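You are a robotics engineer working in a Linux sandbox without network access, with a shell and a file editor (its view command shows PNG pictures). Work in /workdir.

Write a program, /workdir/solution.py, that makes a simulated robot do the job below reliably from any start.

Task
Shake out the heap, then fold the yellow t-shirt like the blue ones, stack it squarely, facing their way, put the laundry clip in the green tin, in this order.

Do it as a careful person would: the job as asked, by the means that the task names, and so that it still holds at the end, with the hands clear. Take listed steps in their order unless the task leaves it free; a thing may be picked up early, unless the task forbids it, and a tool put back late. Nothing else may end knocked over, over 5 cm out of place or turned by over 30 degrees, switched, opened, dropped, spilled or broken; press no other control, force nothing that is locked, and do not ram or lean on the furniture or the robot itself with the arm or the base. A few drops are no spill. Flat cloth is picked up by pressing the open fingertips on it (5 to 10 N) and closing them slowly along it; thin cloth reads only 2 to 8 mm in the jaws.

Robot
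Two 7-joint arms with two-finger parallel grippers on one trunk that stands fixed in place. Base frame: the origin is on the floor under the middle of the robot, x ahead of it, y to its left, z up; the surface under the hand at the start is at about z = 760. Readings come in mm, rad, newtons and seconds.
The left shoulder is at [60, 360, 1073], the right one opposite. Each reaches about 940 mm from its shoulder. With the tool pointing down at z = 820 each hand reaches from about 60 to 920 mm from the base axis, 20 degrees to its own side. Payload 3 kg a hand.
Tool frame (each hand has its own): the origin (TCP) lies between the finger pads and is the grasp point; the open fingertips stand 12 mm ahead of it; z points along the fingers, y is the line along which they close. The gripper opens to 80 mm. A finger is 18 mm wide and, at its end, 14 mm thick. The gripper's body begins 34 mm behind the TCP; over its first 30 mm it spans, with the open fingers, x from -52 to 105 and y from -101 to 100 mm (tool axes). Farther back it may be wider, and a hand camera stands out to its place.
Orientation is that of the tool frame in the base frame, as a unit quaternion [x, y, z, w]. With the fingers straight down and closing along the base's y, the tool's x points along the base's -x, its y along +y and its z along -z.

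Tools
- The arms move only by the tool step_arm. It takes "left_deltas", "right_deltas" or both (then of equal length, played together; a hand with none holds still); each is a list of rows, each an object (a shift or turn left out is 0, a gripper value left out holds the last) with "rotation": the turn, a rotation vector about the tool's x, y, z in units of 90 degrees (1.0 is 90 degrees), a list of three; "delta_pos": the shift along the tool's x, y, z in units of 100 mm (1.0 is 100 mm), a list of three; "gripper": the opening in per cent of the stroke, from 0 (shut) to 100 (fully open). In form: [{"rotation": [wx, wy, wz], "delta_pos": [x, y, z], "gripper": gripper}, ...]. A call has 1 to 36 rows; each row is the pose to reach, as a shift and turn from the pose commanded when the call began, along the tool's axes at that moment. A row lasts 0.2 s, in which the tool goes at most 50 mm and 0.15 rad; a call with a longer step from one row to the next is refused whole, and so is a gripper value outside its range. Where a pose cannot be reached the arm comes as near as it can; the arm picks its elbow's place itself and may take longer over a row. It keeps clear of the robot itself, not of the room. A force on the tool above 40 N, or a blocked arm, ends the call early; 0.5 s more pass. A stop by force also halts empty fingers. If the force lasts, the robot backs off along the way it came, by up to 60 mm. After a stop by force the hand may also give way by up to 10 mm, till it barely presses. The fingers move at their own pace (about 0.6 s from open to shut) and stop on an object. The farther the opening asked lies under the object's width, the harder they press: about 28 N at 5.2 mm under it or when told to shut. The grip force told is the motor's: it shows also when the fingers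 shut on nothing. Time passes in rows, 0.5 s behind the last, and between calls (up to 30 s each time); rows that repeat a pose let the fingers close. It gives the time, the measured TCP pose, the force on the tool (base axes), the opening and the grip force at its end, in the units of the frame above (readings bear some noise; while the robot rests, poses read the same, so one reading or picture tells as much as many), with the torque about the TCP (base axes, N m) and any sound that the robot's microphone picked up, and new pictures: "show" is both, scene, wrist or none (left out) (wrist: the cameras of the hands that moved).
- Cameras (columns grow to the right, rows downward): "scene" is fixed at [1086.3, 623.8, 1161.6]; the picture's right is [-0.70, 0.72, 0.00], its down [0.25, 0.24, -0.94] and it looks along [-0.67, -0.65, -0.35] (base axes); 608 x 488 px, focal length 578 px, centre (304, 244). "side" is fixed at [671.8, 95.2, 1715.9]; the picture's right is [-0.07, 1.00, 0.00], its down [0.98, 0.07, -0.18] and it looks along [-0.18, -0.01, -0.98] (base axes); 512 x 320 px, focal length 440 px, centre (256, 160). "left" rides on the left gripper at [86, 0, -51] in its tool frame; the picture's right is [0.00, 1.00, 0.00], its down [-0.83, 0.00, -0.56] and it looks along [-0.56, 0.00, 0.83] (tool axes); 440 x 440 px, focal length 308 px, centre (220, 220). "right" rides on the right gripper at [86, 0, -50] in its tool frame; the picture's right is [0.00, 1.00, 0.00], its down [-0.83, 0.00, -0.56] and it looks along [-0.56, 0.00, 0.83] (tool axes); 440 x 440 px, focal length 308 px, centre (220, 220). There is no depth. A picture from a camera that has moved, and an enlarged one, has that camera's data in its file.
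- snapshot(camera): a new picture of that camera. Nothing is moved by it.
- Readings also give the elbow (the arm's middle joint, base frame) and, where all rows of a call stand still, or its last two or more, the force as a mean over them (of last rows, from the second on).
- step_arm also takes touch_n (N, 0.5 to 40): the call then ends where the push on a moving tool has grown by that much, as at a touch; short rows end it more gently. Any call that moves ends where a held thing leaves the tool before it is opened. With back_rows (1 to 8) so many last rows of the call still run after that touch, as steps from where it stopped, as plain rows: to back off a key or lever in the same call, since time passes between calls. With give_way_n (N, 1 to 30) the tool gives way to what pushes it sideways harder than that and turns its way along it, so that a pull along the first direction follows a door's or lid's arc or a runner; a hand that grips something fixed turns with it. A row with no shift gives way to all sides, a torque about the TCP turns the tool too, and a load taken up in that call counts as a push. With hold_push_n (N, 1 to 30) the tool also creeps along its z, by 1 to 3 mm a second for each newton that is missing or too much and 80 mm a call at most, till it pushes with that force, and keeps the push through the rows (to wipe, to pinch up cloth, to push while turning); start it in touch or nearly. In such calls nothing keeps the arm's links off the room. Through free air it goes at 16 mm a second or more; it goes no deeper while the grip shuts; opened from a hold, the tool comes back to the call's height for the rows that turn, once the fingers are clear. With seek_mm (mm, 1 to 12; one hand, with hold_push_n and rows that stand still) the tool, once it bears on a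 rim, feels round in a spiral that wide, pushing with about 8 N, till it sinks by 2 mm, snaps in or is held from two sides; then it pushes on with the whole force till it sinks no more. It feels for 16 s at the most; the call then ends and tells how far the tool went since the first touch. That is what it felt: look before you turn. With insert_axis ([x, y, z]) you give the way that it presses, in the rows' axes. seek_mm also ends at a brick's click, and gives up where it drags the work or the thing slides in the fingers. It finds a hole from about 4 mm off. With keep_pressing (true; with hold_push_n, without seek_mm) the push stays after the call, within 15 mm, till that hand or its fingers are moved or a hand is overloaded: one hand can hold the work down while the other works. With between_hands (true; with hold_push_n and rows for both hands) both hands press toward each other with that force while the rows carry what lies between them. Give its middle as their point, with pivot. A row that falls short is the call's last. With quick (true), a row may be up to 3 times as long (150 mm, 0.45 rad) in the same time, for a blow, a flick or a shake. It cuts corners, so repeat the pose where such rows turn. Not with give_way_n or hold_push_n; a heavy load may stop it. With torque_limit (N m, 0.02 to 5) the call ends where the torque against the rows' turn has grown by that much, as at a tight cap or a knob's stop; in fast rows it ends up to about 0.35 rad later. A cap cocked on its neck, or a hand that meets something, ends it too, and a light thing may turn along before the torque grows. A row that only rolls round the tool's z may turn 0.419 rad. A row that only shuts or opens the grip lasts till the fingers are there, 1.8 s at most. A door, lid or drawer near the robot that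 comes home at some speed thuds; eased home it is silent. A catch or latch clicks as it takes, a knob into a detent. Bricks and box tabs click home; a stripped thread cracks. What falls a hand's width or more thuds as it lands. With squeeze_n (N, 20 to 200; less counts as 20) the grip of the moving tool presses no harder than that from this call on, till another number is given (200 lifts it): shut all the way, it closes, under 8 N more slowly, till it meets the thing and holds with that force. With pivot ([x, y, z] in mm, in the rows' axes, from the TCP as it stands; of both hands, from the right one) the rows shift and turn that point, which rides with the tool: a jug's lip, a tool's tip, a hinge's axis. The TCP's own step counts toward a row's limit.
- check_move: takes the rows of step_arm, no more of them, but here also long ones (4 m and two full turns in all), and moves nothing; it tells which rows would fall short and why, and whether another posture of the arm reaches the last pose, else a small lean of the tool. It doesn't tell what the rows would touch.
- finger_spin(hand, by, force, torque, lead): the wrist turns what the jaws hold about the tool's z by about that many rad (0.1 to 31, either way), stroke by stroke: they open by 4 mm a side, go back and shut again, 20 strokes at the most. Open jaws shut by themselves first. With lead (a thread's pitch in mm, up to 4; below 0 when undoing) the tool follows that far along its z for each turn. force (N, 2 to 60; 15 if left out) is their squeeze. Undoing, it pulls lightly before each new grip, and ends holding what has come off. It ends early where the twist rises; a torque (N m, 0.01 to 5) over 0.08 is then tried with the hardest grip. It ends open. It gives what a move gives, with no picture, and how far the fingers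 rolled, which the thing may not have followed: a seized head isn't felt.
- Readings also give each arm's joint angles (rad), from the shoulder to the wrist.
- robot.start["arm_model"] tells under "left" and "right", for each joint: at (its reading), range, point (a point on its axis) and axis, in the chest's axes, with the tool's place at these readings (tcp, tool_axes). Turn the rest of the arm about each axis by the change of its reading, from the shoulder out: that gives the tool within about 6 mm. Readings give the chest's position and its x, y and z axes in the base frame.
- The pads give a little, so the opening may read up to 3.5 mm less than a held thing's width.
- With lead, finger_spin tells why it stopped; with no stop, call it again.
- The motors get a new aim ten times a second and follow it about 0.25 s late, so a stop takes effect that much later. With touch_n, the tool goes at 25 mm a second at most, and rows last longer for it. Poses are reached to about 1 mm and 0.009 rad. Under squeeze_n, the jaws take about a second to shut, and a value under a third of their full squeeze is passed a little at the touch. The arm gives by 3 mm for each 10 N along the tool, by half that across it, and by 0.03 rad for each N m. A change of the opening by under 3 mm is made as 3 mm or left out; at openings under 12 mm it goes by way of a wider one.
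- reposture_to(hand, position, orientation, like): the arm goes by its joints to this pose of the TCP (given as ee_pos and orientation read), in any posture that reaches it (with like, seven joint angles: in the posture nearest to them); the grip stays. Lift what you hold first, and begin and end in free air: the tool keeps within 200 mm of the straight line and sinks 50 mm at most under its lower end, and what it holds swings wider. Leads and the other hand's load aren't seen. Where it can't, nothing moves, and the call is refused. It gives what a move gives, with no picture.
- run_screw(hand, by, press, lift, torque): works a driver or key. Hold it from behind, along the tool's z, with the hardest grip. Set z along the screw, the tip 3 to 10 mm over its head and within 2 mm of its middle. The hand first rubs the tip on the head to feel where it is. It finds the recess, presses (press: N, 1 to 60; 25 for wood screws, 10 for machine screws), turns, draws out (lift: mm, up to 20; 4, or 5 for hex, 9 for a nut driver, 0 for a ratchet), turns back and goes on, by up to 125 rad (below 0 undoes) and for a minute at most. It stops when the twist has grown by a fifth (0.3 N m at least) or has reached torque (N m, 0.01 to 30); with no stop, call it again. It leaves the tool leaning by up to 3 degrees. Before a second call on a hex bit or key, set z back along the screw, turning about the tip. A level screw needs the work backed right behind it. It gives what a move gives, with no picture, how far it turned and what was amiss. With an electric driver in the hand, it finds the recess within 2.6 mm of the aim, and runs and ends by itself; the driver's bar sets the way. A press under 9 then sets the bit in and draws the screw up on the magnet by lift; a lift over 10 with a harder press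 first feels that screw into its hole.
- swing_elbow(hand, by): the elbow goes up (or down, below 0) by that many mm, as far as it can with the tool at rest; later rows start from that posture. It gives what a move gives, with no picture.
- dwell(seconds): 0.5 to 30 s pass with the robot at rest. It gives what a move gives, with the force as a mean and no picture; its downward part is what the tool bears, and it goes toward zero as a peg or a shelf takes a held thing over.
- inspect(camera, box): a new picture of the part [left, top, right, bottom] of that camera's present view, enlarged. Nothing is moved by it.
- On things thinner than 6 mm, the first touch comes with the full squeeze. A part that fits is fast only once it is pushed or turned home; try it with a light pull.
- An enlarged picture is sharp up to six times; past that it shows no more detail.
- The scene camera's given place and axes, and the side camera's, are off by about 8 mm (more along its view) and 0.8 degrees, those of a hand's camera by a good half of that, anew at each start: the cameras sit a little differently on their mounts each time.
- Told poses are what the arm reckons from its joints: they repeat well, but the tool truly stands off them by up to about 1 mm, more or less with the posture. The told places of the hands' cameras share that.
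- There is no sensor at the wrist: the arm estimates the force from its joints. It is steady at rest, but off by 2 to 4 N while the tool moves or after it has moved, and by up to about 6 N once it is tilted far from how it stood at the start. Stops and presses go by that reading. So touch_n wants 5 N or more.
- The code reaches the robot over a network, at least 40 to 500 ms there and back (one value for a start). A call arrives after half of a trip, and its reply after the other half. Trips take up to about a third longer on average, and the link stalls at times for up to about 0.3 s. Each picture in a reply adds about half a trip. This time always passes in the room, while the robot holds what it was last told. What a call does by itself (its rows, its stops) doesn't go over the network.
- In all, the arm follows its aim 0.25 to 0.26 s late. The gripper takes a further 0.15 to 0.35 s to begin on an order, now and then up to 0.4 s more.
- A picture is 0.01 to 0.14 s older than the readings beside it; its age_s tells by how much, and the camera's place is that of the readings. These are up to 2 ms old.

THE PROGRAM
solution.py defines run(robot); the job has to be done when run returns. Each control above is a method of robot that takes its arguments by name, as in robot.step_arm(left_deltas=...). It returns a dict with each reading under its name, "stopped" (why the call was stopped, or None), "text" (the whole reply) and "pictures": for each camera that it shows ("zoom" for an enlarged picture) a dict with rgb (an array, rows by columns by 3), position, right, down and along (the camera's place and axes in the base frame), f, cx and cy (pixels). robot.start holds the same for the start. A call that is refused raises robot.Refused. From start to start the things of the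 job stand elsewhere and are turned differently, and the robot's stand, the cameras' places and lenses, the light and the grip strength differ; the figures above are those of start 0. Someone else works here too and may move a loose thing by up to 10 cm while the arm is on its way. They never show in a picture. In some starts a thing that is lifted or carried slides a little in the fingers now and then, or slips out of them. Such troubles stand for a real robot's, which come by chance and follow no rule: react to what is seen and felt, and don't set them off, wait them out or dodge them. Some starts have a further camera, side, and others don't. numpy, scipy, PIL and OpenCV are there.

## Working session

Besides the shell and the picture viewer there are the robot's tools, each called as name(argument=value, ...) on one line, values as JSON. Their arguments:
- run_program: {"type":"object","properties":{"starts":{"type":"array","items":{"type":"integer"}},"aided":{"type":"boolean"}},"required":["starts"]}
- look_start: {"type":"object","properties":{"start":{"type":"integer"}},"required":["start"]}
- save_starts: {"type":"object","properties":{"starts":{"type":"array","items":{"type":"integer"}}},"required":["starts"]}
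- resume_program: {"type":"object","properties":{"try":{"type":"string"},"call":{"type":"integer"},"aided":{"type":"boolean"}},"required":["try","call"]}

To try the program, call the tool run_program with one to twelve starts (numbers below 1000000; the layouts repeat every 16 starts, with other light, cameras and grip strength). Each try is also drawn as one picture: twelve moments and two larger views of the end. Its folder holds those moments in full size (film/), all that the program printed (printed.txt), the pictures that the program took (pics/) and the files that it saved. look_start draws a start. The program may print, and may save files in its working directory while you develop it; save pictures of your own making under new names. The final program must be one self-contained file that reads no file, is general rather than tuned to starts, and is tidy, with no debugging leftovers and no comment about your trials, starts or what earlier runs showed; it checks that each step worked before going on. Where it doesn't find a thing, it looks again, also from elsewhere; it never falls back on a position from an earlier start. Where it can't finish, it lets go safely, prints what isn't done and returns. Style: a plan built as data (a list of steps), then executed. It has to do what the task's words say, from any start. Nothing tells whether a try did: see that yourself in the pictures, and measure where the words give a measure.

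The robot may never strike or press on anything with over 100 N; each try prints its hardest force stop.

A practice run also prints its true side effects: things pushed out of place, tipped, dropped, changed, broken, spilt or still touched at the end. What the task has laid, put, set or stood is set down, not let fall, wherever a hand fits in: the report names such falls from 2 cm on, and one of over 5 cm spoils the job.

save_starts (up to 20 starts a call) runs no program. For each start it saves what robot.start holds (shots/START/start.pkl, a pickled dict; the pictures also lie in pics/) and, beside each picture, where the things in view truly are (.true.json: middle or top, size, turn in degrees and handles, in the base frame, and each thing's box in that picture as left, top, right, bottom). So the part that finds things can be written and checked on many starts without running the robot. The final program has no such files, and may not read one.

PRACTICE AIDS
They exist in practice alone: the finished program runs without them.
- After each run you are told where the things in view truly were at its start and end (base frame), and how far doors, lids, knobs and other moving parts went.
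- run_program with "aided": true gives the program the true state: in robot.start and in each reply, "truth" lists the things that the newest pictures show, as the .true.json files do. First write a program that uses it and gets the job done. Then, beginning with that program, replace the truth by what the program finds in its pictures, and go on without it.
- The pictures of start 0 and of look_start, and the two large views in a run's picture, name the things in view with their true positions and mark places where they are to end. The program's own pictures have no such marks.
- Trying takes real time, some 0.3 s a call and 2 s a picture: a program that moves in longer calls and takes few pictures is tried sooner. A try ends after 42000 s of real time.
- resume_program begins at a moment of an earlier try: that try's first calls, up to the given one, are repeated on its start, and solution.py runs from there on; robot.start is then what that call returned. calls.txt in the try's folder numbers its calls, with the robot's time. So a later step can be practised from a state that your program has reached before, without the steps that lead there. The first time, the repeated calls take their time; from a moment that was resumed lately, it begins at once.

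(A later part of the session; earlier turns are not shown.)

```bash
cd /workdir && cat mk.sh && wc -l dev/f1.py dev/f2.py dev/f3.py dev/fdbg.py && cat dev/f1.py
```

```text
#!/bin/bash
# mk.sh dev | final
cd /workdir/dev
if [ "$1" = final ]; then cat f1.py f2.py f3.py | grep -v '#dbg' > /workdir/solution.py; else cat f1.py f2.py f3.py fdbg.py ${2:-} > /workdir/solution.py; fi
python3 -m py_compile /workdir/solution.py && echo built
  215 dev/f1.py
  254 dev/f2.py
  444 dev/f3.py
   38 dev/fdbg.py
  951 total
"""Shakes out the yellow t-shirt, folds it onto the pile of blue ones and puts the laundry clip in the green tin.

The shirt is hung from both hands and trailed onto the table, first by its sleeves and then by its hem, till it lies
flat and face up. It is folded across by a pinch along its waist, and its sides are folded in as it is laid on the
pile. Both hands must reach the pile for that, so its tray is slid nearer and back again afterwards.

Lengths are in mm and angles in degrees, in the robot's base frame.
"""
from collections import namedtuple

import cv2
import numpy as np
from scipy import ndimage
from scipy.spatial.transform import Rotation

X, Y, Z = np.eye(3)
HANDS = ("left", "right")
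SIDE = {"left": 1.0, "right": -1.0}
SHOULDER = {hand: np.array([60.0, 360.0 * SIDE[hand], 1073.0]) for hand in HANDS}
FINGERS_DOWN = np.diag([-1.0, 1.0, -1.0])
WRIST_REACH = 706.0
CAMERA_CORNERS = np.array([[x, y, z] for x, z in ((69, -62), (86, -50), (104, -38)) for y in (-22, 22)], float)
TABLE = 760.0


class Trouble(Exception):
    """A step did not work out."""


def unit(v):
    return np.asarray(v, float) / max(np.linalg.norm(v), 1e-9)


def heading(yaw):
    return np.array([np.cos(np.radians(yaw)), np.sin(np.radians(yaw)), 0.0])


def bearing(v):
    return float(np.degrees(np.arctan2(v[1], v[0])))


def nearest(yaw, about, period=180.0):
    return (yaw - about + period / 2) % period - period / 2 + about


def level(p, z=0.0):
    return np.array([p[0], p[1], z], float)


def apart(p, q):
    return float(np.hypot(p[0] - q[0], p[1] - q[1]))


class Place(namedtuple("Place", "centre yaw")):
    """Where a thing lies on the table, and which way its own x axis points."""

    def at(self, ahead, left=0.0, z=0.0):
        return level(self.centre, z) + ahead * heading(self.yaw) + left * heading(self.yaw + 90)

    def local(self, points):
        return (np.asarray(points)[..., :2] - self.centre[:2]) @ np.c_[heading(self.yaw), heading(self.yaw + 90)][:2]

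    def covers(self, points, size, margin=0.0):
        return (np.abs(self.local(points)) < np.array(size[:2]) / 2 + margin).all(-1)


# ---------------------------------------------------------------- moving

def tool_axes(yaw, pitch=0.0, roll=0.0):
    """Fingers down, then pitched away from the camera's side, rolled, and turned about the vertical."""
    return Rotation.from_euler("ZXY", [yaw, roll, -pitch], degrees=True).as_matrix() @ FINGERS_DOWN


def stretch(hand, p, axes):
    """How far the wrist is from the shoulder with the tool at this pose."""
    out = p - 207.0 * axes[:, 2] - SHOULDER[hand]
    return np.linalg.norm(out - 88.0 * unit(out - (out @ axes[:, 2]) * axes[:, 2]))


def leaned(hand, p, axes):
    """The tool's axes, leaned away from the shoulder as far as it takes to reach p."""
    if stretch(hand, p, axes) <= WRIST_REACH:
        return axes
    hinge = unit(np.cross(axes[:, 2], p - SHOULDER[hand]))
    low, high = 0.0, 1.1
    for _ in range(9):
        middle = (low + high) / 2
        if stretch(hand, p, Rotation.from_rotvec(hinge * middle).as_matrix() @ axes) > WRIST_REACH:
            low = middle
        else:
            high = middle
    return Rotation.from_rotvec(hinge * high).as_matrix() @ axes


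def rotation_from(a, b):
    return Rotation.from_matrix(a.T @ b).as_rotvec()


def to(p=None, yaw=None, pitch=None, roll=None, grip=None):
    """One hand's part of a waypoint; what is left out stays as it is."""
    aim = [*([None] * 3 if p is None else p), yaw, pitch, roll]
    return np.array([np.nan if v is None else v for v in aim], float), grip


def pair(middle, span, turn=0.0, pitch=(0, 0), tilt=(0, 0), grip=None):
    """Both hands side by side with their cameras outward; turn swings the left one away from the robot.

    Pitch leans a hand toward its camera, tilt leans it toward the side that faced the robot before the turn.
    """
    half = heading(90 - turn) * span / 2
    return {hand: to(np.asarray(middle) + SIDE[hand] * half, -90 * SIDE[hand] - turn, p, t * SIDE[hand], grip)
            for hand, p, t in zip(HANDS, pitch, tilt)}


def paced(waypoint, step):
    """The waypoint, approached in rows of at most this length."""
    return {**waypoint, "step": step}


PAUSE = {}
Row = namedtuple("Row", "p axes grip aim")


class Arms:
    """Plays waypoints, each a dict of to() by hand, as rows of step_arm."""

    def __init__(self, robot):
        self.robot = robot
        self.now = robot.start
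        self.told = {hand: (self.position(hand), self.axes(hand)) for hand in HANDS}
        self.aim = {}
        for hand in HANDS:
            yaw, roll, pitch = Rotation.from_matrix(self.axes(hand) @ FINGERS_DOWN).as_euler("ZXY", degrees=True)
            self.aim[hand] = np.r_[self.position(hand), nearest(yaw, -45 * SIDE[hand], 360), -pitch, roll]

    def position(self, hand):
        return np.array(self.now[hand + "_ee_pos"], float)

    def axes(self, hand):
        return Rotation.from_quat(self.now[hand + "_orientation"]).as_matrix()

    def opening(self, hand):
        return self.now[hand + "_opening"]

    def shifted(self, shift, hands=HANDS, grip=None):
        return {hand: to(self.aim[hand][:3] + shift, grip=grip) for hand in hands}

    def rows(self, way, step, turn):
        hands = [hand for hand in HANDS if any(hand in waypoint for waypoint in way)]
        aim = {hand: self.aim[hand] for hand in hands}
        last = {hand: self.told[hand] for hand in hands}
        rows = []
        for waypoint in way:
            wish = {hand: waypoint.get(hand, to()) for hand in hands}
            change = {hand: np.nan_to_num(wish[hand][0] - aim[hand]) for hand in hands}
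            stride = waypoint.get("step", step)
            count = int(np.ceil(max(max(np.linalg.norm(c[:3]) / stride, np.radians(np.linalg.norm(c[3:])) / turn, 1)
                                    for c in change.values()) - 1e-6))
            for _ in range(count):
                aim = {hand: aim[hand] + change[hand] / count for hand in hands}
                pose = {hand: (a[:3], leaned(hand, a[:3], tool_axes(*a[3:]))) for hand, a in aim.items()}
                moves = {hand: (pose[hand][0] - last[hand][0], rotation_from(last[hand][1], pose[hand][1]))
                         for hand in hands}
                parts = int(np.ceil(max(max(np.linalg.norm(d) / (stride + 4), np.linalg.norm(r) / (turn + 0.008), 1)
                                        for d, r in moves.values())))
                for k in np.arange(1, parts + 1) / parts:
                    rows.append({hand: Row(last[hand][0] + k * d, last[hand][1] @ Rotation.from_rotvec(k * r).as_matrix(),
                                           wish[hand][1], aim[hand]) for hand, (d, r) in moves.items()})
                last = pose
        return rows

    def delta(self, hand, row):
        p, axes = self.told[hand]
        delta = {"delta_pos": (axes.T @ (row.p - p) / 100).tolist(),
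                 "rotation": (rotation_from(axes, row.axes) / (np.pi / 2)).tolist()}
        if row.grip is not None:
            delta["gripper"] = float(np.clip(row.grip / 0.8, 0, 100))
        return delta

    def miss(self, hand, row):
        """How far the hand is from a row; a turn counts as the travel of a point 150 mm away."""
        return max(np.linalg.norm(self.position(hand) - row.p),
                   150 * np.linalg.norm(rotation_from(self.axes(hand), row.axes)))

    def play(self, *way, step=45.0, turn=0.138, show="none", **options):
        """Tells whether the hands got to the last waypoint."""
        rows = self.rows(way, step, turn)
        pressing = "hold_push_n" in options
        for first in range(0, len(rows), 36):
            batch = rows[first:first + 36]
            deltas = {hand + "_deltas": [self.delta(hand, row[hand]) for row in batch] for hand in batch[0]}
            self.now = self.robot.step_arm(**deltas, **options, show=show if first + 36 >= len(rows) else "none")
            arrived = not self.now["stopped"]
            for hand, row in batch[-1].items():
                if self.now["stopped"] or pressing or self.miss(hand, row) > 14:
                    reached = min((row[hand] for row in batch), key=lambda row: self.miss(hand, row))
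                    self.told[hand] = (self.position(hand), self.axes(hand))
                    self.aim[hand] = np.r_[self.position(hand), reached.aim[3:]]
                    arrived &= pressing or self.miss(hand, row) < 30
                else:
                    self.told[hand], self.aim[hand] = (row.p, row.axes), row.aim
            if not arrived:
                return False
        return True

    def go(self, *way, **options):
        if not self.play(*way, **options):
            raise Trouble(self.now["stopped"] or "a hand did not get where it was sent")

    def fly(self, *way, step=90.0, **options):
        """A brisk move through free air."""
        self.go(*way, step=step, turn=0.3, quick=True, **options)

    def view(self, hand):
        return self.now["pictures"][hand]
```

```bash
cd /workdir && cat dev/f2.py
```

```text
# ---------------------------------------------------------------- seeing

CELL = 2.0
TRAY_SIZE = (270, 240, 9)
PILE_SIZE = (229, 189, 46)
BASKET_SIZE = (220, 270, 60)
TIN_SIZE = (120, 80, 30)
CLIP_SIZE = (80, 22, 16)

# The shirt's own frame has its origin in the big pad of the paw print and its x axis toward the collar.
COLLAR_TIP = 203
BODY_HALF_WIDTH = 158
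NECKLINE = [(162, 140), (192, 62), (202, 50), (191, 25), (191, -25), (202, -50), (192, -62), (162, -140)]
PAW = [(0, 0, 23), (25, 40, 9), (48, 14, 9), (48, -14, 9), (25, -40, 9)]

COLOURS = {
    "yellow": lambda red, yellow: (yellow - red > 0.42) & (red > 0.03),
    "blue": lambda red, yellow: (red < 0.0) & (yellow < 0.04),
    "green": lambda red, yellow: (red < 0.0) & (yellow > 0.08),
    "red": lambda red, yellow: (red > 0.5) & (red - yellow > 0.25),
}


def tones(picture):
    """The logs of red over green, of green over blue, and of green."""
    r, g, b = np.moveaxis(np.log(cv2.GaussianBlur(picture["rgb"].astype(np.float32), (0, 0), 0.8) + 2.0), -1, 0)
    return r - g, g - b, g


def patches(mask, least=0):
    """The connected parts of a mask, the largest first."""
    labels, count = ndimage.label(mask)
    areas = np.bincount(labels.ravel())[1:]
    return [labels == k + 1 for k in np.argsort(-areas) if areas[k] >= least]


def coloured(picture, colour):
    return ndimage.binary_opening(COLOURS[colour](*tones(picture)[:2]), np.ones((2, 2)))


def shirt_in(picture):
    """The largest patch of yellow cloth, with its print filled in."""
    found = patches(ndimage.binary_opening(coloured(picture, "yellow"), np.ones((3, 3))), 200)
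    return ndimage.binary_fill_holes(found[0]) if found else np.zeros(picture["rgb"].shape[:2], bool)


def shows_print(picture):
    """Whether there is a round brown spot with cloth all round it."""
    red, yellow, green = tones(picture)
    cloth = yellow - red > 0.36
    for spot in patches(ndimage.binary_opening((yellow - red < 0.26) & (red > 0.3), iterations=2), 150):
        ring = ndimage.binary_dilation(spot, iterations=10) & ~ndimage.binary_dilation(spot, iterations=6)
        if cloth[ring].mean() > 0.9 and np.median(green[spot]) < np.median(green[ring]) - 0.3:
            return True
    return False


class Map:
    """A top view of part of the table: rows run along x, columns along y."""

    def __init__(self, centre, half_x, half_y):
        self.corner = np.array([centre[0] - half_x, centre[1] - half_y], float)
        steps = [np.arange(0, 2 * half, CELL) for half in (half_x, half_y)]
        self.xy = self.corner + np.stack(np.meshgrid(*steps, indexing="ij"), -1)

    def pixels(self, picture, z):
        ray = np.dstack([self.xy, np.full(self.xy.shape[:2], z)]) - picture["position"]
        depth = np.maximum(ray @ picture["along"], 1.0)
        return [(picture[centre] - 0.5 + picture["f"] * (ray @ picture[axis]) / depth).astype(np.float32)
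                for centre, axis in (("cx", "right"), ("cy", "down"))]

    def lay(self, picture, image, z):
        """An image from the picture's camera, as it would lie on the plane at height z; 0 out of view."""
        return cv2.remap(image.astype(np.float32), *self.pixels(picture, z), cv2.INTER_LINEAR)

    def seen(self, picture, z):
        return self.lay(picture, np.ones(picture["rgb"].shape[:2]), z) > 0.99

    def at(self, values, points):
        cells = np.rint((np.asarray(points)[..., :2] - self.corner) / CELL).astype(int)
        return values[tuple(np.moveaxis(np.clip(cells, 0, np.array(values.shape) - 1), -1, 0))]

    def fit(self, values, pattern, yaws, near, within):
        """The place where a pattern matches the values best, and the mean value that it finds there."""
        weights = pattern.weights
        far = np.linalg.norm(self.xy - np.asarray(near)[:2], axis=2) > within
        best = (-np.inf, None)
        for yaw in yaws:
            turn = cv2.getRotationMatrix2D((len(weights) // 2,) * 2, float(yaw), 1.0)
            kernel = cv2.warpAffine(weights, turn, weights.shape)
            match = cv2.filter2D(values.astype(np.float32), -1, kernel, borderType=cv2.BORDER_CONSTANT)
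            match[far] = -np.inf
            cell = np.unravel_index(np.argmax(match), match.shape)
            if match[cell] > best[0]:
                best = (float(match[cell]), Place(level(self.xy[cell]), float(yaw)))
        return best[1], best[0] / np.abs(weights).sum()


class Pattern:
    """Weights that are positive just inside an outline and negative just outside it."""

    def __init__(self, radius):
        steps = np.arange(-int(radius / CELL), int(radius / CELL) + 1) * CELL
        self.xy = np.stack(np.meshgrid(steps, steps, indexing="ij"), -1)
        self.weights = np.zeros(self.xy.shape[:2], np.float32)

    def edges(self, corners, width, weight=1.0):
        """Adds a line through corners that run clockwise round the thing, seen from above."""
        for a, b in zip(np.array(corners, float), np.array(corners[1:], float)):
            way = unit(b - a)
            along, inward = (self.xy - a) @ way, (self.xy - a) @ [way[1], -way[0]]
            band = (along >= 0) & (along < np.linalg.norm(b - a))
            self.weights += weight * band * np.clip(inward / CELL, -1, 1) * np.clip(1.5 - 1.5 * np.abs(inward) / width, 0, 1)
        return self

    def spots(self, spots, weight):
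        """Adds round holes (x, y, radius), each of the same weight."""
        for x, y, radius in spots:
            distance = np.linalg.norm(self.xy - [x, y], axis=2)
            hole, ring = distance < radius - 2, np.abs(distance - radius - 5) < 3
            self.weights += weight * (ring / ring.sum() - hole / hole.sum())
        return self


def rectangle(size, width):
    x, y = size[0] / 2, size[1] / 2
    return Pattern(np.hypot(x, y) + 2 * width).edges([(x, y), (x, -y), (-x, -y), (-x, y), (x, y)], width)


def find_coloured(picture, near, colour, size, slack):
    """A patch of this colour and of about this size, with its x axis along its length."""
    area = Map(near, 260, 330)
    top = TABLE + size[2]
    seen = ndimage.binary_erosion(area.seen(picture, top), iterations=2)
    mask = ndimage.binary_closing(area.lay(picture, coloured(picture, colour), top) > 0.5, iterations=3)
    for patch in patches(mask, 0.3 * size[0] * size[1] / CELL ** 2):
        centre, sides, angle = cv2.minAreaRect(area.xy[patch].astype(np.float32))
        if seen[patch].all() and np.abs(np.sort(sides)[::-1] - size[:2]).max() < slack:
            return Place(level(centre), nearest(angle + 90 * (sides[1] > sides[0]), -45))
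    return None


def find_clip(picture, near):
    return find_coloured(picture, near, "red", CLIP_SIZE, 22)


def find_tin(picture, near):
    return find_coloured(picture, near, "green", TIN_SIZE, 28)


def find_pile(picture, near):
    return find_coloured(picture, near, "blue", PILE_SIZE, 50)


def find_tray(picture, near):
    """The tray is of a warmer brown than the table; the shirts on it count as part of it."""
    red, yellow, _ = tones(picture)
    warmth = np.clip((red + yellow - np.median(red + yellow)) / 0.2 - 1, -1, 1)
    warmth[ndimage.binary_dilation(coloured(picture, "blue"), iterations=3)] = 1
    area = Map(near, 300, 300)
    values = area.lay(picture, warmth, TABLE + 7)
    place, score = area.fit(values, rectangle(TRAY_SIZE, 8), np.arange(-40, 41, 4), near, 130)
    place, score = area.fit(values, rectangle(TRAY_SIZE, 8), place.yaw + np.arange(-3, 3.1, 0.75), place.centre, 20)
    note('tray score',round(score,2))  #dbg
    return place if score > 0.35 else None


def find_basket(picture, near):
    """The basket's rim is brighter and warmer than what lies round it."""
    area = Map(near, 260, 330)
    top = TABLE + BASKET_SIZE[2]
    image = sum(tones(picture))
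    values = area.lay(picture, image - np.median(image), top)
    place, score = area.fit(values, rectangle(BASKET_SIZE, 7), np.arange(-14, 15, 2), near, 150)
    note('basket score',round(score,3))  #dbg
    return place if score > 0.04 else None


def find_table_edge(picture):
    """The x of the table's front edge, where the warm brown of the floor ends."""
    area = Map(picture["position"] + 104 * X, 100, 200)
    red, yellow, _ = tones(picture)
    profile = np.median(area.lay(picture, red + yellow, TABLE), axis=1)
    drop = profile[:-4] - profile[4:]
    return float(area.xy[2 + np.argmax(drop), 0, 0]) if drop.max() > 0.08 else None


class Cloth:
    """The shirt on the plane at height z, as both hand cameras see it."""

    def __init__(self, pictures, centre, z, table_edge):
        self.map = area = Map(centre, 300, 340)
        views = [np.where(area.seen(p, z), area.lay(p, shirt_in(p), z), np.nan) for p in pictures]
        self.mask = np.fmin.reduce(views) > 0.5
        self.points = area.xy[self.mask]
        if len(self.points) < 2000:
            raise Trouble("the shirt is not in view")
        self.on_table = area.xy[..., 0] > table_edge + 4
        plain = np.mean([area.lay(p, coloured(p, "yellow"), z) for p in pictures], axis=0) * self.mask
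        self.values = (2 * plain - 1) * self.on_table

    def share(self, start, end):
        """How much of a line lies on the cloth."""
        return self.map.at(self.mask, np.linspace(start, end, 40)).mean()

    def extent(self, start, way):
        """How far the cloth goes on from a point."""
        steps = np.arange(0, 330, CELL)
        return float(steps[np.argmin(self.map.at(self.mask, start + steps[:, None] * way))])

    def tips(self):
        """The two points that lie farthest apart across the table, by hand."""
        way = heading(max(range(50, 131, 5), key=lambda yaw: np.ptp(self.points @ heading(yaw)[:2])))[:2]
        return {hand: self.points[np.argmax(self.points @ way * SIDE[hand])] for hand in HANDS}

    def hold_near(self, tip, yaw, gap):
        """The place nearest to a tip, turned by about this yaw, where both fingers land on cloth."""
        inside = ndimage.distance_transform_edt(self.mask & self.on_table) * CELL
        spots = self.points[np.linalg.norm(self.points - tip, axis=1) < 110]
        options = []
        for turn in range(-40, 41, 10):
            finger = heading(yaw + turn + 90)[:2] * (gap / 2 + 7)
            room = np.minimum(self.map.at(inside, spots + finger), self.map.at(inside, spots - finger))
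            cost = np.linalg.norm(spots - tip, axis=1) + 6 * np.maximum(0, 7 - room) + 0.15 * abs(turn)
            options.append((cost.min(), Place(level(spots[np.argmin(cost)]), yaw + turn)))
        return min(options, key=lambda option: option[0])[1]

    def hem(self):
        """The middle of a straight near edge as wide as the body, with x into the cloth, and its length."""
        yaw = 0.0
        near = self.points[self.points[:, 0] < self.points[:, 0].min() + 130]
        for _ in range(2):
            left, right = (level(near[np.argmax(near @ heading(yaw + 135 * side)[:2])]) for side in (1, -1))
            yaw = bearing(left - right) - 90
        hem, half = Place((left + right) / 2, yaw), apart(left, right) / 2
        straight = self.share(hem.at(22, half - 20), hem.at(22, 20 - half)) > 0.9 and \
            self.share(hem.at(-28, half), hem.at(-28, -half)) < 0.1
        note('hem',hem,half*2,straight)  #dbg
        return (hem, 2 * half) if straight and 120 < half < 180 and abs(yaw) < 35 else None

    def face(self, yaws):
        """The shirt's own frame, if the print shows and the collar points about one of these ways."""
        paw = Pattern(70).spots(PAW, 1.0)
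        place, score = self.map.fit(self.values, paw, [yaw + turn for yaw in yaws for turn in range(-30, 31, 5)],
                                    self.points.mean(0), 220)
        note('paw',place,round(score,2))  #dbg
        if score < 0.5:
            return None
        whole = Pattern(235).spots(PAW, 90.0).edges(NECKLINE, 12)
        whole.edges([(-110, BODY_HALF_WIDTH), (0, BODY_HALF_WIDTH)], 12)
        whole.edges([(0, -BODY_HALF_WIDTH), (-110, -BODY_HALF_WIDTH)], 12)
        return self.map.fit(self.values, whole, place.yaw + np.arange(-7, 7.1), place.centre, 10)[0]
```

```bash
cd /workdir && cat dev/f3.py
```

```text
# ---------------------------------------------------------------- the job

FINDERS = {"clip": (find_clip, CLIP_SIZE), "tin": (find_tin, TIN_SIZE),
           "pile": (find_pile, PILE_SIZE), "tray": (find_tray, TRAY_SIZE)}
SEARCH_SPOTS = [(760, 330), (760, 560), (760, 100), (760, -130), (700, 760)]
CROSS_FOLD = 19
PACKET_HALF_WIDTH = 88


class Job:
    def __init__(self, robot):
        self.arms = Arms(robot)
        self.camera_error = np.zeros(2)
        self.places = {}
        self.home = {}
        self.edge = self.lane = self.fold_line = self.shirt = None

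    # Looking

    def picture(self, hand):
        picture = dict(self.arms.view(hand))
        if hand == "left":
            picture["position"] = picture["position"] - self.arms.axes(hand)[:, :2] @ self.camera_error
        return picture

    def clear(self):
        """A waypoint that takes both hands straight up, above all things on the table."""
        return {hand: to(level(aim, max(aim[2], TABLE + 150))) for hand, aim in self.arms.aim.items()}

    def peer(self, spot, height, yaw=0.0, hand="left"):
        """A picture with the spot in its middle; the other hand makes room."""
        p = level(spot, TABLE + height) - heading(yaw) * (0.68 * height - 52)
        other = HANDS[hand == "left"]
        aside = p[1] - SIDE[hand] * max(400, SIDE[hand] * (p[1] - self.arms.aim[other][1]))
        self.arms.play(self.clear(), {hand: to(p, yaw, 0, 0, 80), other: to([560, aside, 1100], 0, 0, 0, 80)}, PAUSE,
                       step=90, turn=0.3, quick=True, show="wrist")
        return self.picture(hand)

    def search(self, name):
        """Looks along the table from high up till the thing shows, and notes what else is in view."""
        last = [self.places.pop(name).centre] if name in self.places else []
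        for spot in last + SEARCH_SPOTS:
            picture = self.peer(spot, 360)
            self.edge = self.edge or find_table_edge(picture)
            for thing in {"clip", "tin", "pile", name} - set(self.places):
                place = FINDERS[thing][0](picture, spot)
                if place:
                    self.places[thing] = place
            if name in self.places:
                return
        raise Trouble(f"the {name} is not in view")

    def locate(self, name, yaw=0.0):
        """Where the thing is now, from a close look."""
        find, size = FINDERS[name]
        for attempt in range(3):
            if attempt or name not in self.places:
                self.search(name)
            last = self.places[name]
            spot = last.at(-100) if name == "tray" else last.centre
            place = find(self.peer(spot, 200 + size[2], yaw), last.centre)
            if place:
                self.places[name] = place
                compare(self, name, place)  #dbg
                return place
        raise Trouble(f"the {name} is not in view")

    def view_shirt(self, hands=HANDS, z=TABLE + 4):
        mark('look')  #dbg
        self.arms.play(self.clear(), pair(level(self.shirt, 1080), 330, grip=80), PAUSE,
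                       step=90, turn=0.3, quick=True, show="wrist")
        cloth = Cloth([self.picture(hand) for hand in hands], self.shirt, z, self.edge)
        self.shirt = cloth.points.mean(0)
        return cloth

    def find_shirt(self):
        for spot in [(760, 0), (760, -300), (760, 300)]:
            area = Map(spot, 260, 330)
            picture = self.peer(spot, 360, hand="right")
            cloth = area.lay(picture, shirt_in(picture), TABLE + 40) > 0.5
            if cloth.sum() * CELL ** 2 > 12000:
                return area.xy[cloth].mean(0)
        raise Trouble("the shirt is not in view")

    def calibrate(self):
        """Looks at the tin from two sides, which tells how far the left camera sits off its told place."""
        for _ in range(2):
            (first, a), (second, b) = [(self.locate("tin", yaw).centre[:2], self.arms.axes("left")[:2, :2])
                                       for yaw in (0, -90)]
            error = np.linalg.solve(a - b, first - second)
            note('camera error', error.round(1))  #dbg
            if np.linalg.norm(error) < 20:
                self.camera_error += error
                return

    def survey(self):
        self.shirt = self.find_shirt()
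        beside = self.shirt - [10, 340]
        basket = find_basket(self.peer(beside, 400, hand="right"), beside)
        self.places["basket"] = basket or Place(level(beside - [0, 300]), 0.0)
        compare(self, 'basket', self.places["basket"])  #dbg
        self.search("pile")
        if self.edge is None:
            raise Trouble("the table's edge is not in view")
        self.places["tray"] = self.places["pile"]
        self.home["tray"] = self.locate("tray")
        self.calibrate()
        rim = self.places["basket"].at(0, BASKET_SIZE[1] / 2)[1]
        self.fold_line = max(rim + 32, -125)
        self.dock = Place(np.array([self.edge + 145, self.fold_line + 385, 0]), 10.0)
        note('edge', self.edge, 'rim', rim, 'fold', self.fold_line, 'shirt', self.shirt)  #dbg

    # The clip, the tin and the tray

    def carry_clip(self, goal, floor):
        """Takes the clip and sets it down at the goal, on a floor this far above the table."""
        arms = self.arms
        clip = self.locate("clip")
        yaw = nearest(clip.yaw, -45)
        mark('over clip')  #dbg
        arms.fly({"left": to(clip.at(0, 0, TABLE + 110), yaw, grip=50)}, PAUSE, show="wrist")
        seen = find_clip(self.picture("left"), clip.centre)
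        if not seen or apart(seen.centre, clip.centre) > 12:
            raise Trouble("the clip has moved")
        arms.go({"left": to(seen.at(0, 0, TABLE + 45))}, paced({"left": to(seen.at(0, 0, TABLE + 17))}, 15), step=35)
        mark('clip')  #dbg
        arms.go({"left": to(grip=0)})
        if not 10 < arms.opening("left") < 28:
            raise Trouble("the clip is not in the fingers")
        arms.go({"left": to(seen.at(0, 0, TABLE + 60))},
                {"left": to(goal.at(0, 0, TABLE + 60), nearest(goal.yaw, -45))},
                paced({"left": to(goal.at(0, 0, TABLE + 18 + floor))}, 15))
        if arms.opening("left") < 10:
            raise Trouble("the clip has slipped out")
        arms.go({"left": to(grip=30)}, {"left": to(goal.at(0, 0, TABLE + 110))})
        self.places["clip"] = goal

    def shift_tin(self, goal):
        """Draws the tin along the table by its end wall, with the fingers inside it."""
        for _ in range(4):
            tin = self.locate("tin", -90)
            self.home.setdefault("tin", tin)
            if apart(tin.centre, goal.centre) < 20:
                return
            end = np.sign(tin.local(goal.centre)[0])
            aim = Place(goal.centre, nearest(goal.yaw, tin.yaw))
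            mark('tin')  #dbg
            self.arms.fly({"left": to(tin.at(20 * end, 0, TABLE + 90), tin.yaw, grip=22)},
                          paced({"left": to(tin.at(20 * end, 0, TABLE + 24))}, 25),
                          paced({"left": to(aim.at(45 * end, 0, TABLE + 24), aim.yaw)}, 20),
                          {"left": to(aim.at(35 * end, 0, TABLE + 26))}, {"left": to(aim.at(35 * end, 0, TABLE + 90))})
            self.places["tin"] = aim
        raise Trouble("the tin does not go where it should")

    def slide_tray(self, goal, slack, pitch):
        """Presses both fingertips on the tray's near rim and takes the tray along."""
        arms = self.arms
        for _ in range(5):
            tray = self.locate("tray")
            if apart(tray.centre, goal.centre) < slack and abs(tray.yaw - goal.yaw) < slack / 2:
                return
            slant = Z * np.cos(np.radians(pitch)) - heading(tray.yaw) * np.sin(np.radians(pitch))
            rim = tray.at(-135, 0, TABLE + TRAY_SIZE[2])
            mark('over rim!')  #dbg
            arms.fly({"left": to(rim + 110 * slant, tray.yaw, pitch, grip=80)},
                     paced({"left": to(rim + 52 * slant)}, 35), paced({"left": to(rim + 21 * slant)}, 15))
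            arms.go({"left": to()}, PAUSE, PAUSE, hold_push_n=22)
            ahead, left = tray.local(arms.position("left"))
            near, far = sorted((tray, goal), key=lambda place: place.centre[0])
            corner = Place(np.array([far.centre[0], near.centre[1], 0]), far.yaw)
            way = [corner, goal] if apart(tray.centre, goal.centre) > 60 else [goal]
            mark('slid!')  #dbg
            arms.go(*[{"left": to(place.at(ahead, left, arms.aim["left"][2]), place.yaw)} for place in way],
                    step=18, hold_push_n=22)
            arms.fly(arms.shifted(80 * slant, ["left"]), step=30)
            self.places["tray"] = goal
        raise Trouble("the tray does not go where it should")

    def make_room(self):
        """Moves the tin out of the tray's way."""
        tin = self.places["tin"]
        free = max(self.dock.centre[1] + 225, self.home["tray"].centre[1] + 115)
        if tin.centre[1] < free:
            self.shift_tin(Place(np.array([tin.centre[0], free + 20, 0]), tin.yaw))

    def set_clip_aside(self):
        self.carry_clip(Place(np.array([self.edge + 90, self.places["tin"].centre[1] + 130, 0]), 0.0), 0)

    def widen_lane(self):
        """Moves the tray to the left if the shirt needs the room, and finds the middle of that room."""
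        tray = self.home["tray"]
        if tray.centre[1] < self.dock.centre[1] - 10:
            self.slide_tray(Place(np.array([tray.centre[0], self.dock.centre[1] + 10, 0]), 0.0), 25, 6)
        rim = self.places["basket"].at(0, BASKET_SIZE[1] / 2)[1]
        left = self.places["tray"].at(-135, -120)[1]
        self.lane = max((rim + left) / 2, left - 225)

    def fetch_tray(self):
        self.slide_tray(self.dock, 12, 6)

    def return_tray(self):
        self.slide_tray(self.home["tray"], 25, 18)

    def return_tin(self):
        if "tin" in self.home:
            self.shift_tin(self.home["tin"])

    def stow_clip(self):
        self.carry_clip(self.locate("tin", -90), 3)
        tin = self.locate("tin", -90)
        clip = find_clip(self.picture("left"), tin.centre)
        if not clip or not tin.covers(clip.centre, TIN_SIZE, -12):
            raise Trouble("the clip is not in the tin")

    # The shirt

    def camera_pitch(self, place, pitch):
        """The pitch, lessened till the camera of a hand that pinches here clears the basket and the pile."""
        while pitch > -12:
            corners = place.at(0, 0, TABLE + 14) + CAMERA_CORNERS @ tool_axes(place.yaw, pitch).T
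            if not any((self.places[name].covers(corners, size, margin) & (corners[:, 2] < TABLE + size[2] + 3)).any()
                       for name, size, margin in (("basket", BASKET_SIZE, 10), ("tray", PILE_SIZE, 2))):
                break
            pitch -= 1
        return pitch

    def pinch(self, holds, gap, force=7, pitch=(0, 0), thick=0):
        """Presses the open fingertips of both hands on the cloth and closes them along it."""
        pitches = {hand: self.camera_pitch(holds[hand], wish) for hand, wish in zip(HANDS, pitch)}
        note('pinch', holds, pitches)  #dbg

        def above(height):
            return {hand: to(hold.at(0, 0, TABLE + height), hold.yaw, pitches[hand], 0, gap) for hand, hold in holds.items()}

        mark('over')  #dbg
        self.arms.fly(above(170), paced(above(70), 50), paced(above(21 + thick), 25))
        mark('pinched!')  #dbg
        self.arms.go(*[{hand: to(grip=grip) for hand in HANDS} for grip in (gap, gap, 0)], hold_push_n=force)
        self.check_hold()

    def check_hold(self):
        for hand in HANDS:
            if self.arms.opening(hand) < 0.8:
                raise Trouble(f"the {hand} hand holds no cloth")

    def shake(self, stroke, times):
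        mark('shaken!')  #dbg
        self.arms.go(*[self.arms.shifted(np.array(stroke) * k) for k in [1, 0] * times + [0]],
                     step=140, turn=0.43, quick=True)
        self.check_hold()

    def let_go(self, gap=45):
        return {hand: to(grip=gap) for hand in HANDS}

    def shake_out(self):
        """Hangs the shirt by its two outermost points, shakes it and trails it onto the table, the hem nearest."""
        arms, cloth = self.arms, self.view_shirt()
        holds = {hand: cloth.hold_near(tip, -90 * SIDE[hand], 40) for hand, tip in cloth.tips().items()}
        width = apart(holds["left"].centre, holds["right"].centre)
        span = 385 if width < 260 else min(385, width + 15)

        def at(x, z, span=span):
            return pair([x, self.lane, z], span)

        self.pinch(holds, 40, pitch=(10, 10), thick=3)
        mark('hang')  #dbg
        arms.fly(arms.shifted(130 * Z), at(660, 1050, max(span - 55, min(width, span))), at(520, 1170), step=70)
        self.shake((40, 0, -70), 3)
        mark('trail!')  #dbg
        arms.go(paced(at(self.edge - 58, 960), 80), at(680, 880), at(self.edge + 237, 900), step=55, quick=True)
        arms.go(at(self.edge + 232, 820, 250), self.let_go(), at(self.edge + 232, 910, 250))
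        self.shirt = np.array([670, self.lane])

    def spread(self):
        """Hangs the shirt by the corners of its hem and lays it out toward the side that brings its front up."""
        arms = self.arms
        found = self.view_shirt().hem()
        if not found:
            raise Trouble("the hem does not lie flat")
        hem, width = found
        inset = max(32, self.edge + 36 - hem.centre[0])
        reach = {hand: width / 2 - 18 for hand in HANDS}
        while self.places["tray"].covers(hem.at(inset + 32, reach["left"]), TRAY_SIZE, 16):
            reach["left"] -= 4
        span = min(sum(reach.values()) - 5, 258)

        def at(x, z):
            return pair([x, self.lane, z], span)

        self.pinch({hand: Place(hem.at(inset, SIDE[hand] * reach[hand]), hem.yaw - 90 * SIDE[hand]) for hand in HANDS}, 36)
        mark('hang')  #dbg
        arms.fly(arms.shifted(100 * Z), at(620, 1100), at(500, 1210), step=70)
        self.shake((40, 0, -60), 2)
        mark('trail!')  #dbg
        arms.go(paced(at(self.edge - 58, 990), 80), at(680, 915), at(765, 920), step=55, quick=True, show="wrist")
        self.check_hold()
        if any(shows_print(self.picture(hand)) for hand in HANDS):
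            mark('forward!')  #dbg
            arms.go(at(808, 895), at(815, 815))
        else:
            mark('lifted!')  #dbg
            arms.fly(at(780, 1060), at(862, 1185), PAUSE, step=60)
            mark('draped!')  #dbg
            arms.go(at(862, 1150), at(460, 800))
        arms.go(self.let_go(), arms.shifted(100 * Z))
        self.shirt = np.array([690, self.lane])

    def fold_across(self):
        """Lifts the shirt by a ridge across its waist, turns it and lays it down with the collar to the left."""
        arms, cloth = self.arms, self.view_shirt()
        shirt = cloth.face((0, 180))
        if not shirt:
            raise Trouble("the shirt's front does not show")
        waist = Place(shirt.at(-CROSS_FOLD), nearest(shirt.yaw, 0))
        reach = {hand: cloth.extent(waist.centre, heading(waist.yaw + 90 * SIDE[hand])) - 26 for hand in HANDS}
        note('shirt', shirt, reach)  #dbg
        if not all(105 < r < 165 for r in reach.values()):
            raise Trouble("the shirt does not lie flat")
        reach = {hand: min(r, 136) for hand, r in reach.items()}
        self.pinch({hand: Place(waist.at(0, SIDE[hand] * reach[hand]), waist.yaw - 90 * SIDE[hand]) for hand in HANDS}, 36)
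        span = sum(reach.values())
        sense = -1 if np.cos(np.radians(shirt.yaw)) > 0 else 1
        x = self.edge + 102 + sense * (reach["left"] - reach["right"]) / 2

        def at(y, z, share=1.0, lean=1.0):
            pitch, tilt = (0, share * (20 - 5 * lean)), np.array([20, -30]) * min(1, 1.5 * share) * lean
            return pair([x, y, z], span, 90 * sense * share, pitch[::sense], tilt[::sense])

        mark('hang')  #dbg
        arms.fly(arms.shifted(50 * Z), at(self.lane, 1060, 0), step=55)
        self.shake((0, 0, -40), 1)
        start = self.fold_line + 240
        mark('turned!')  #dbg
        arms.go(*[at(self.lane + (start - self.lane) * k, 1060 - 55 * k, k) for k in (0.25, 0.5, 0.75, 1)], step=40)
        self.check_hold()
        mark('folded!')  #dbg
        arms.go(at(self.fold_line + 135, 900, lean=0.8), at(self.fold_line + 50, 825, lean=0.25),
                paced(at(self.fold_line + 8, 796, lean=0.0), 25), step=40)
        arms.go(self.let_go(40), arms.shifted(130 * Z))
        self.part()
        self.shirt = np.array([self.edge + 127, self.fold_line + 110])
        shirt = self.view_shirt(["left"], TABLE + 7).face([90])
        if not shirt:
            raise Trouble("the folded shirt's front does not show")
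        self.dock.centre[1] = shirt.at(150, -PACKET_HALF_WIDTH)[1] + 214

    def part(self):
        """Takes the hands away from each other, each to its own side."""
        self.arms.fly({hand: to(aim[:3] + 170 * SIDE[hand] * Y + 60 * Z) for hand, aim in self.arms.aim.items()})

    def fold_onto_pile(self):
        """Lifts the shirt by a ridge along one side of the collar, and lays it to and fro on the pile."""
        arms, cloth = self.arms, self.view_shirt(["left"], TABLE + 7)
        shirt = cloth.face([90])
        if not shirt:
            raise Trouble("the shirt's front does not show")
        fold = 60 - cloth.extent(shirt.at(60, -PACKET_HALF_WIDTH), -heading(shirt.yaw))
        note('half', shirt, fold)  #dbg
        along = {"left": 150, "right": min(fold + 24, 8)}
        self.pinch({hand: Place(shirt.at(along[hand], -PACKET_HALF_WIDTH), shirt.yaw - 90 - 90 * SIDE[hand])
                    for hand in HANDS}, 60, 10, pitch=(15, 8), thick=6)
        span = along["left"] - along["right"]
        ahead = (sum(along.values()) - COLLAR_TIP - fold) / 2 - 5
        pile, top = self.places["tray"], TABLE + PILE_SIZE[2]
        start = level(shirt.at(80), 1165)

        def over(left, height, tilt=(12, -42)):
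            return pair(pile.at(ahead, left, top + height), span, 90 - pile.yaw, (10, 24), tilt)

        def turning(k):
            return pair(start + k * (pile.at(ahead, -75, 1165) - start), span, (90 - pile.yaw) * k,
                        (15 - 5 * k, 15 + 9 * k), np.array([12, -42]) * min(1, 1.5 * k))

        mark('hang')  #dbg
        arms.go(arms.shifted(40 * Z), turning(0))
        self.shake((0, 0, -40), 1)
        mark('turned!')  #dbg
        arms.go(*[turning(k) for k in (0.25, 0.5, 0.75, 1)], PAUSE, step=35)
        self.check_hold()
        mark('apex!')  #dbg
        arms.go(over(-60, 320), over(APEX - 10, 230), over(APEX, 180), step=30)
        mark('laid!')  #dbg
        arms.go(over(-55, 55, (5, -35)), paced(over(-76, 28, (0, -30)), 15), step=30)
        mark('released!')  #dbg
        arms.go(self.let_go(30), paced(over(-92, 50, (0, -30)), 14), over(-110, 130, (0, -30)))
        self.part()
        self.shirt = pile.centre[:2]
        self.view_shirt(HANDS, top + 14)
        report(self)  #dbg

    def recover(self):
        """Lays down what the hands hold, opens them and takes them up."""
        arms = self.arms
        holding = [hand for hand in HANDS if 0.8 < arms.opening(hand) < 14 and arms.aim[hand][2] > TABLE + 60]
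        if holding:
            arms.play({hand: to(level(aim, max(aim[2], 1150))) for hand, aim in arms.aim.items()})
            middle = self.lane - (SIDE[holding[0]] * 130 if len(holding) == 1 else 0)
            span = 330 if len(holding) == 1 else 200
            arms.play(pair([650, middle, 1150], span), pair([740, middle, TABLE + 70], span))
            self.shirt = np.array([690, self.lane])
        arms.play(self.let_go(), self.clear())


APEX = 45
Step = namedtuple("Step", "name action tries back_to", defaults=(3, None))

PLAN = [
    Step("find the things", Job.survey),
    Step("make room for the tray", Job.make_room),
    Step("set the clip aside", Job.set_clip_aside),
    Step("make room for the shirt", Job.widen_lane),
    Step("shake out the heap", Job.shake_out),
    Step("spread the shirt face up", Job.spread, 2, "shake out the heap"),
    Step("fold the shirt across", Job.fold_across, 2, "shake out the heap"),
    Step("bring the pile near", Job.fetch_tray, 2),
    Step("fold the shirt onto the pile", Job.fold_onto_pile, 1),
    Step("slide the pile back", Job.return_tray, 2),
    Step("put the tin back", Job.return_tin),
    Step("put the clip in the tin", Job.stow_clip),
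]


def run(robot):
    job = Job(robot)
    setup(job)  #dbg
    names = [step.name for step in PLAN]
    failures = dict.fromkeys(names, 0)
    index = 0
    while index < len(PLAN):
        step = PLAN[index]
        note('STEP', step.name)  #dbg
        try:
            step.action(job)
            index += 1
        except (Trouble, robot.Refused) as trouble:
            note('TROUBLE', trouble)  #dbg
            job.recover()
            failures[step.name] += 1
            if failures[step.name] >= step.tries:
                print("Not done:", ", ".join(names[index:]), f"({trouble})")
                return
            index = names.index(step.back_to or step.name)
```

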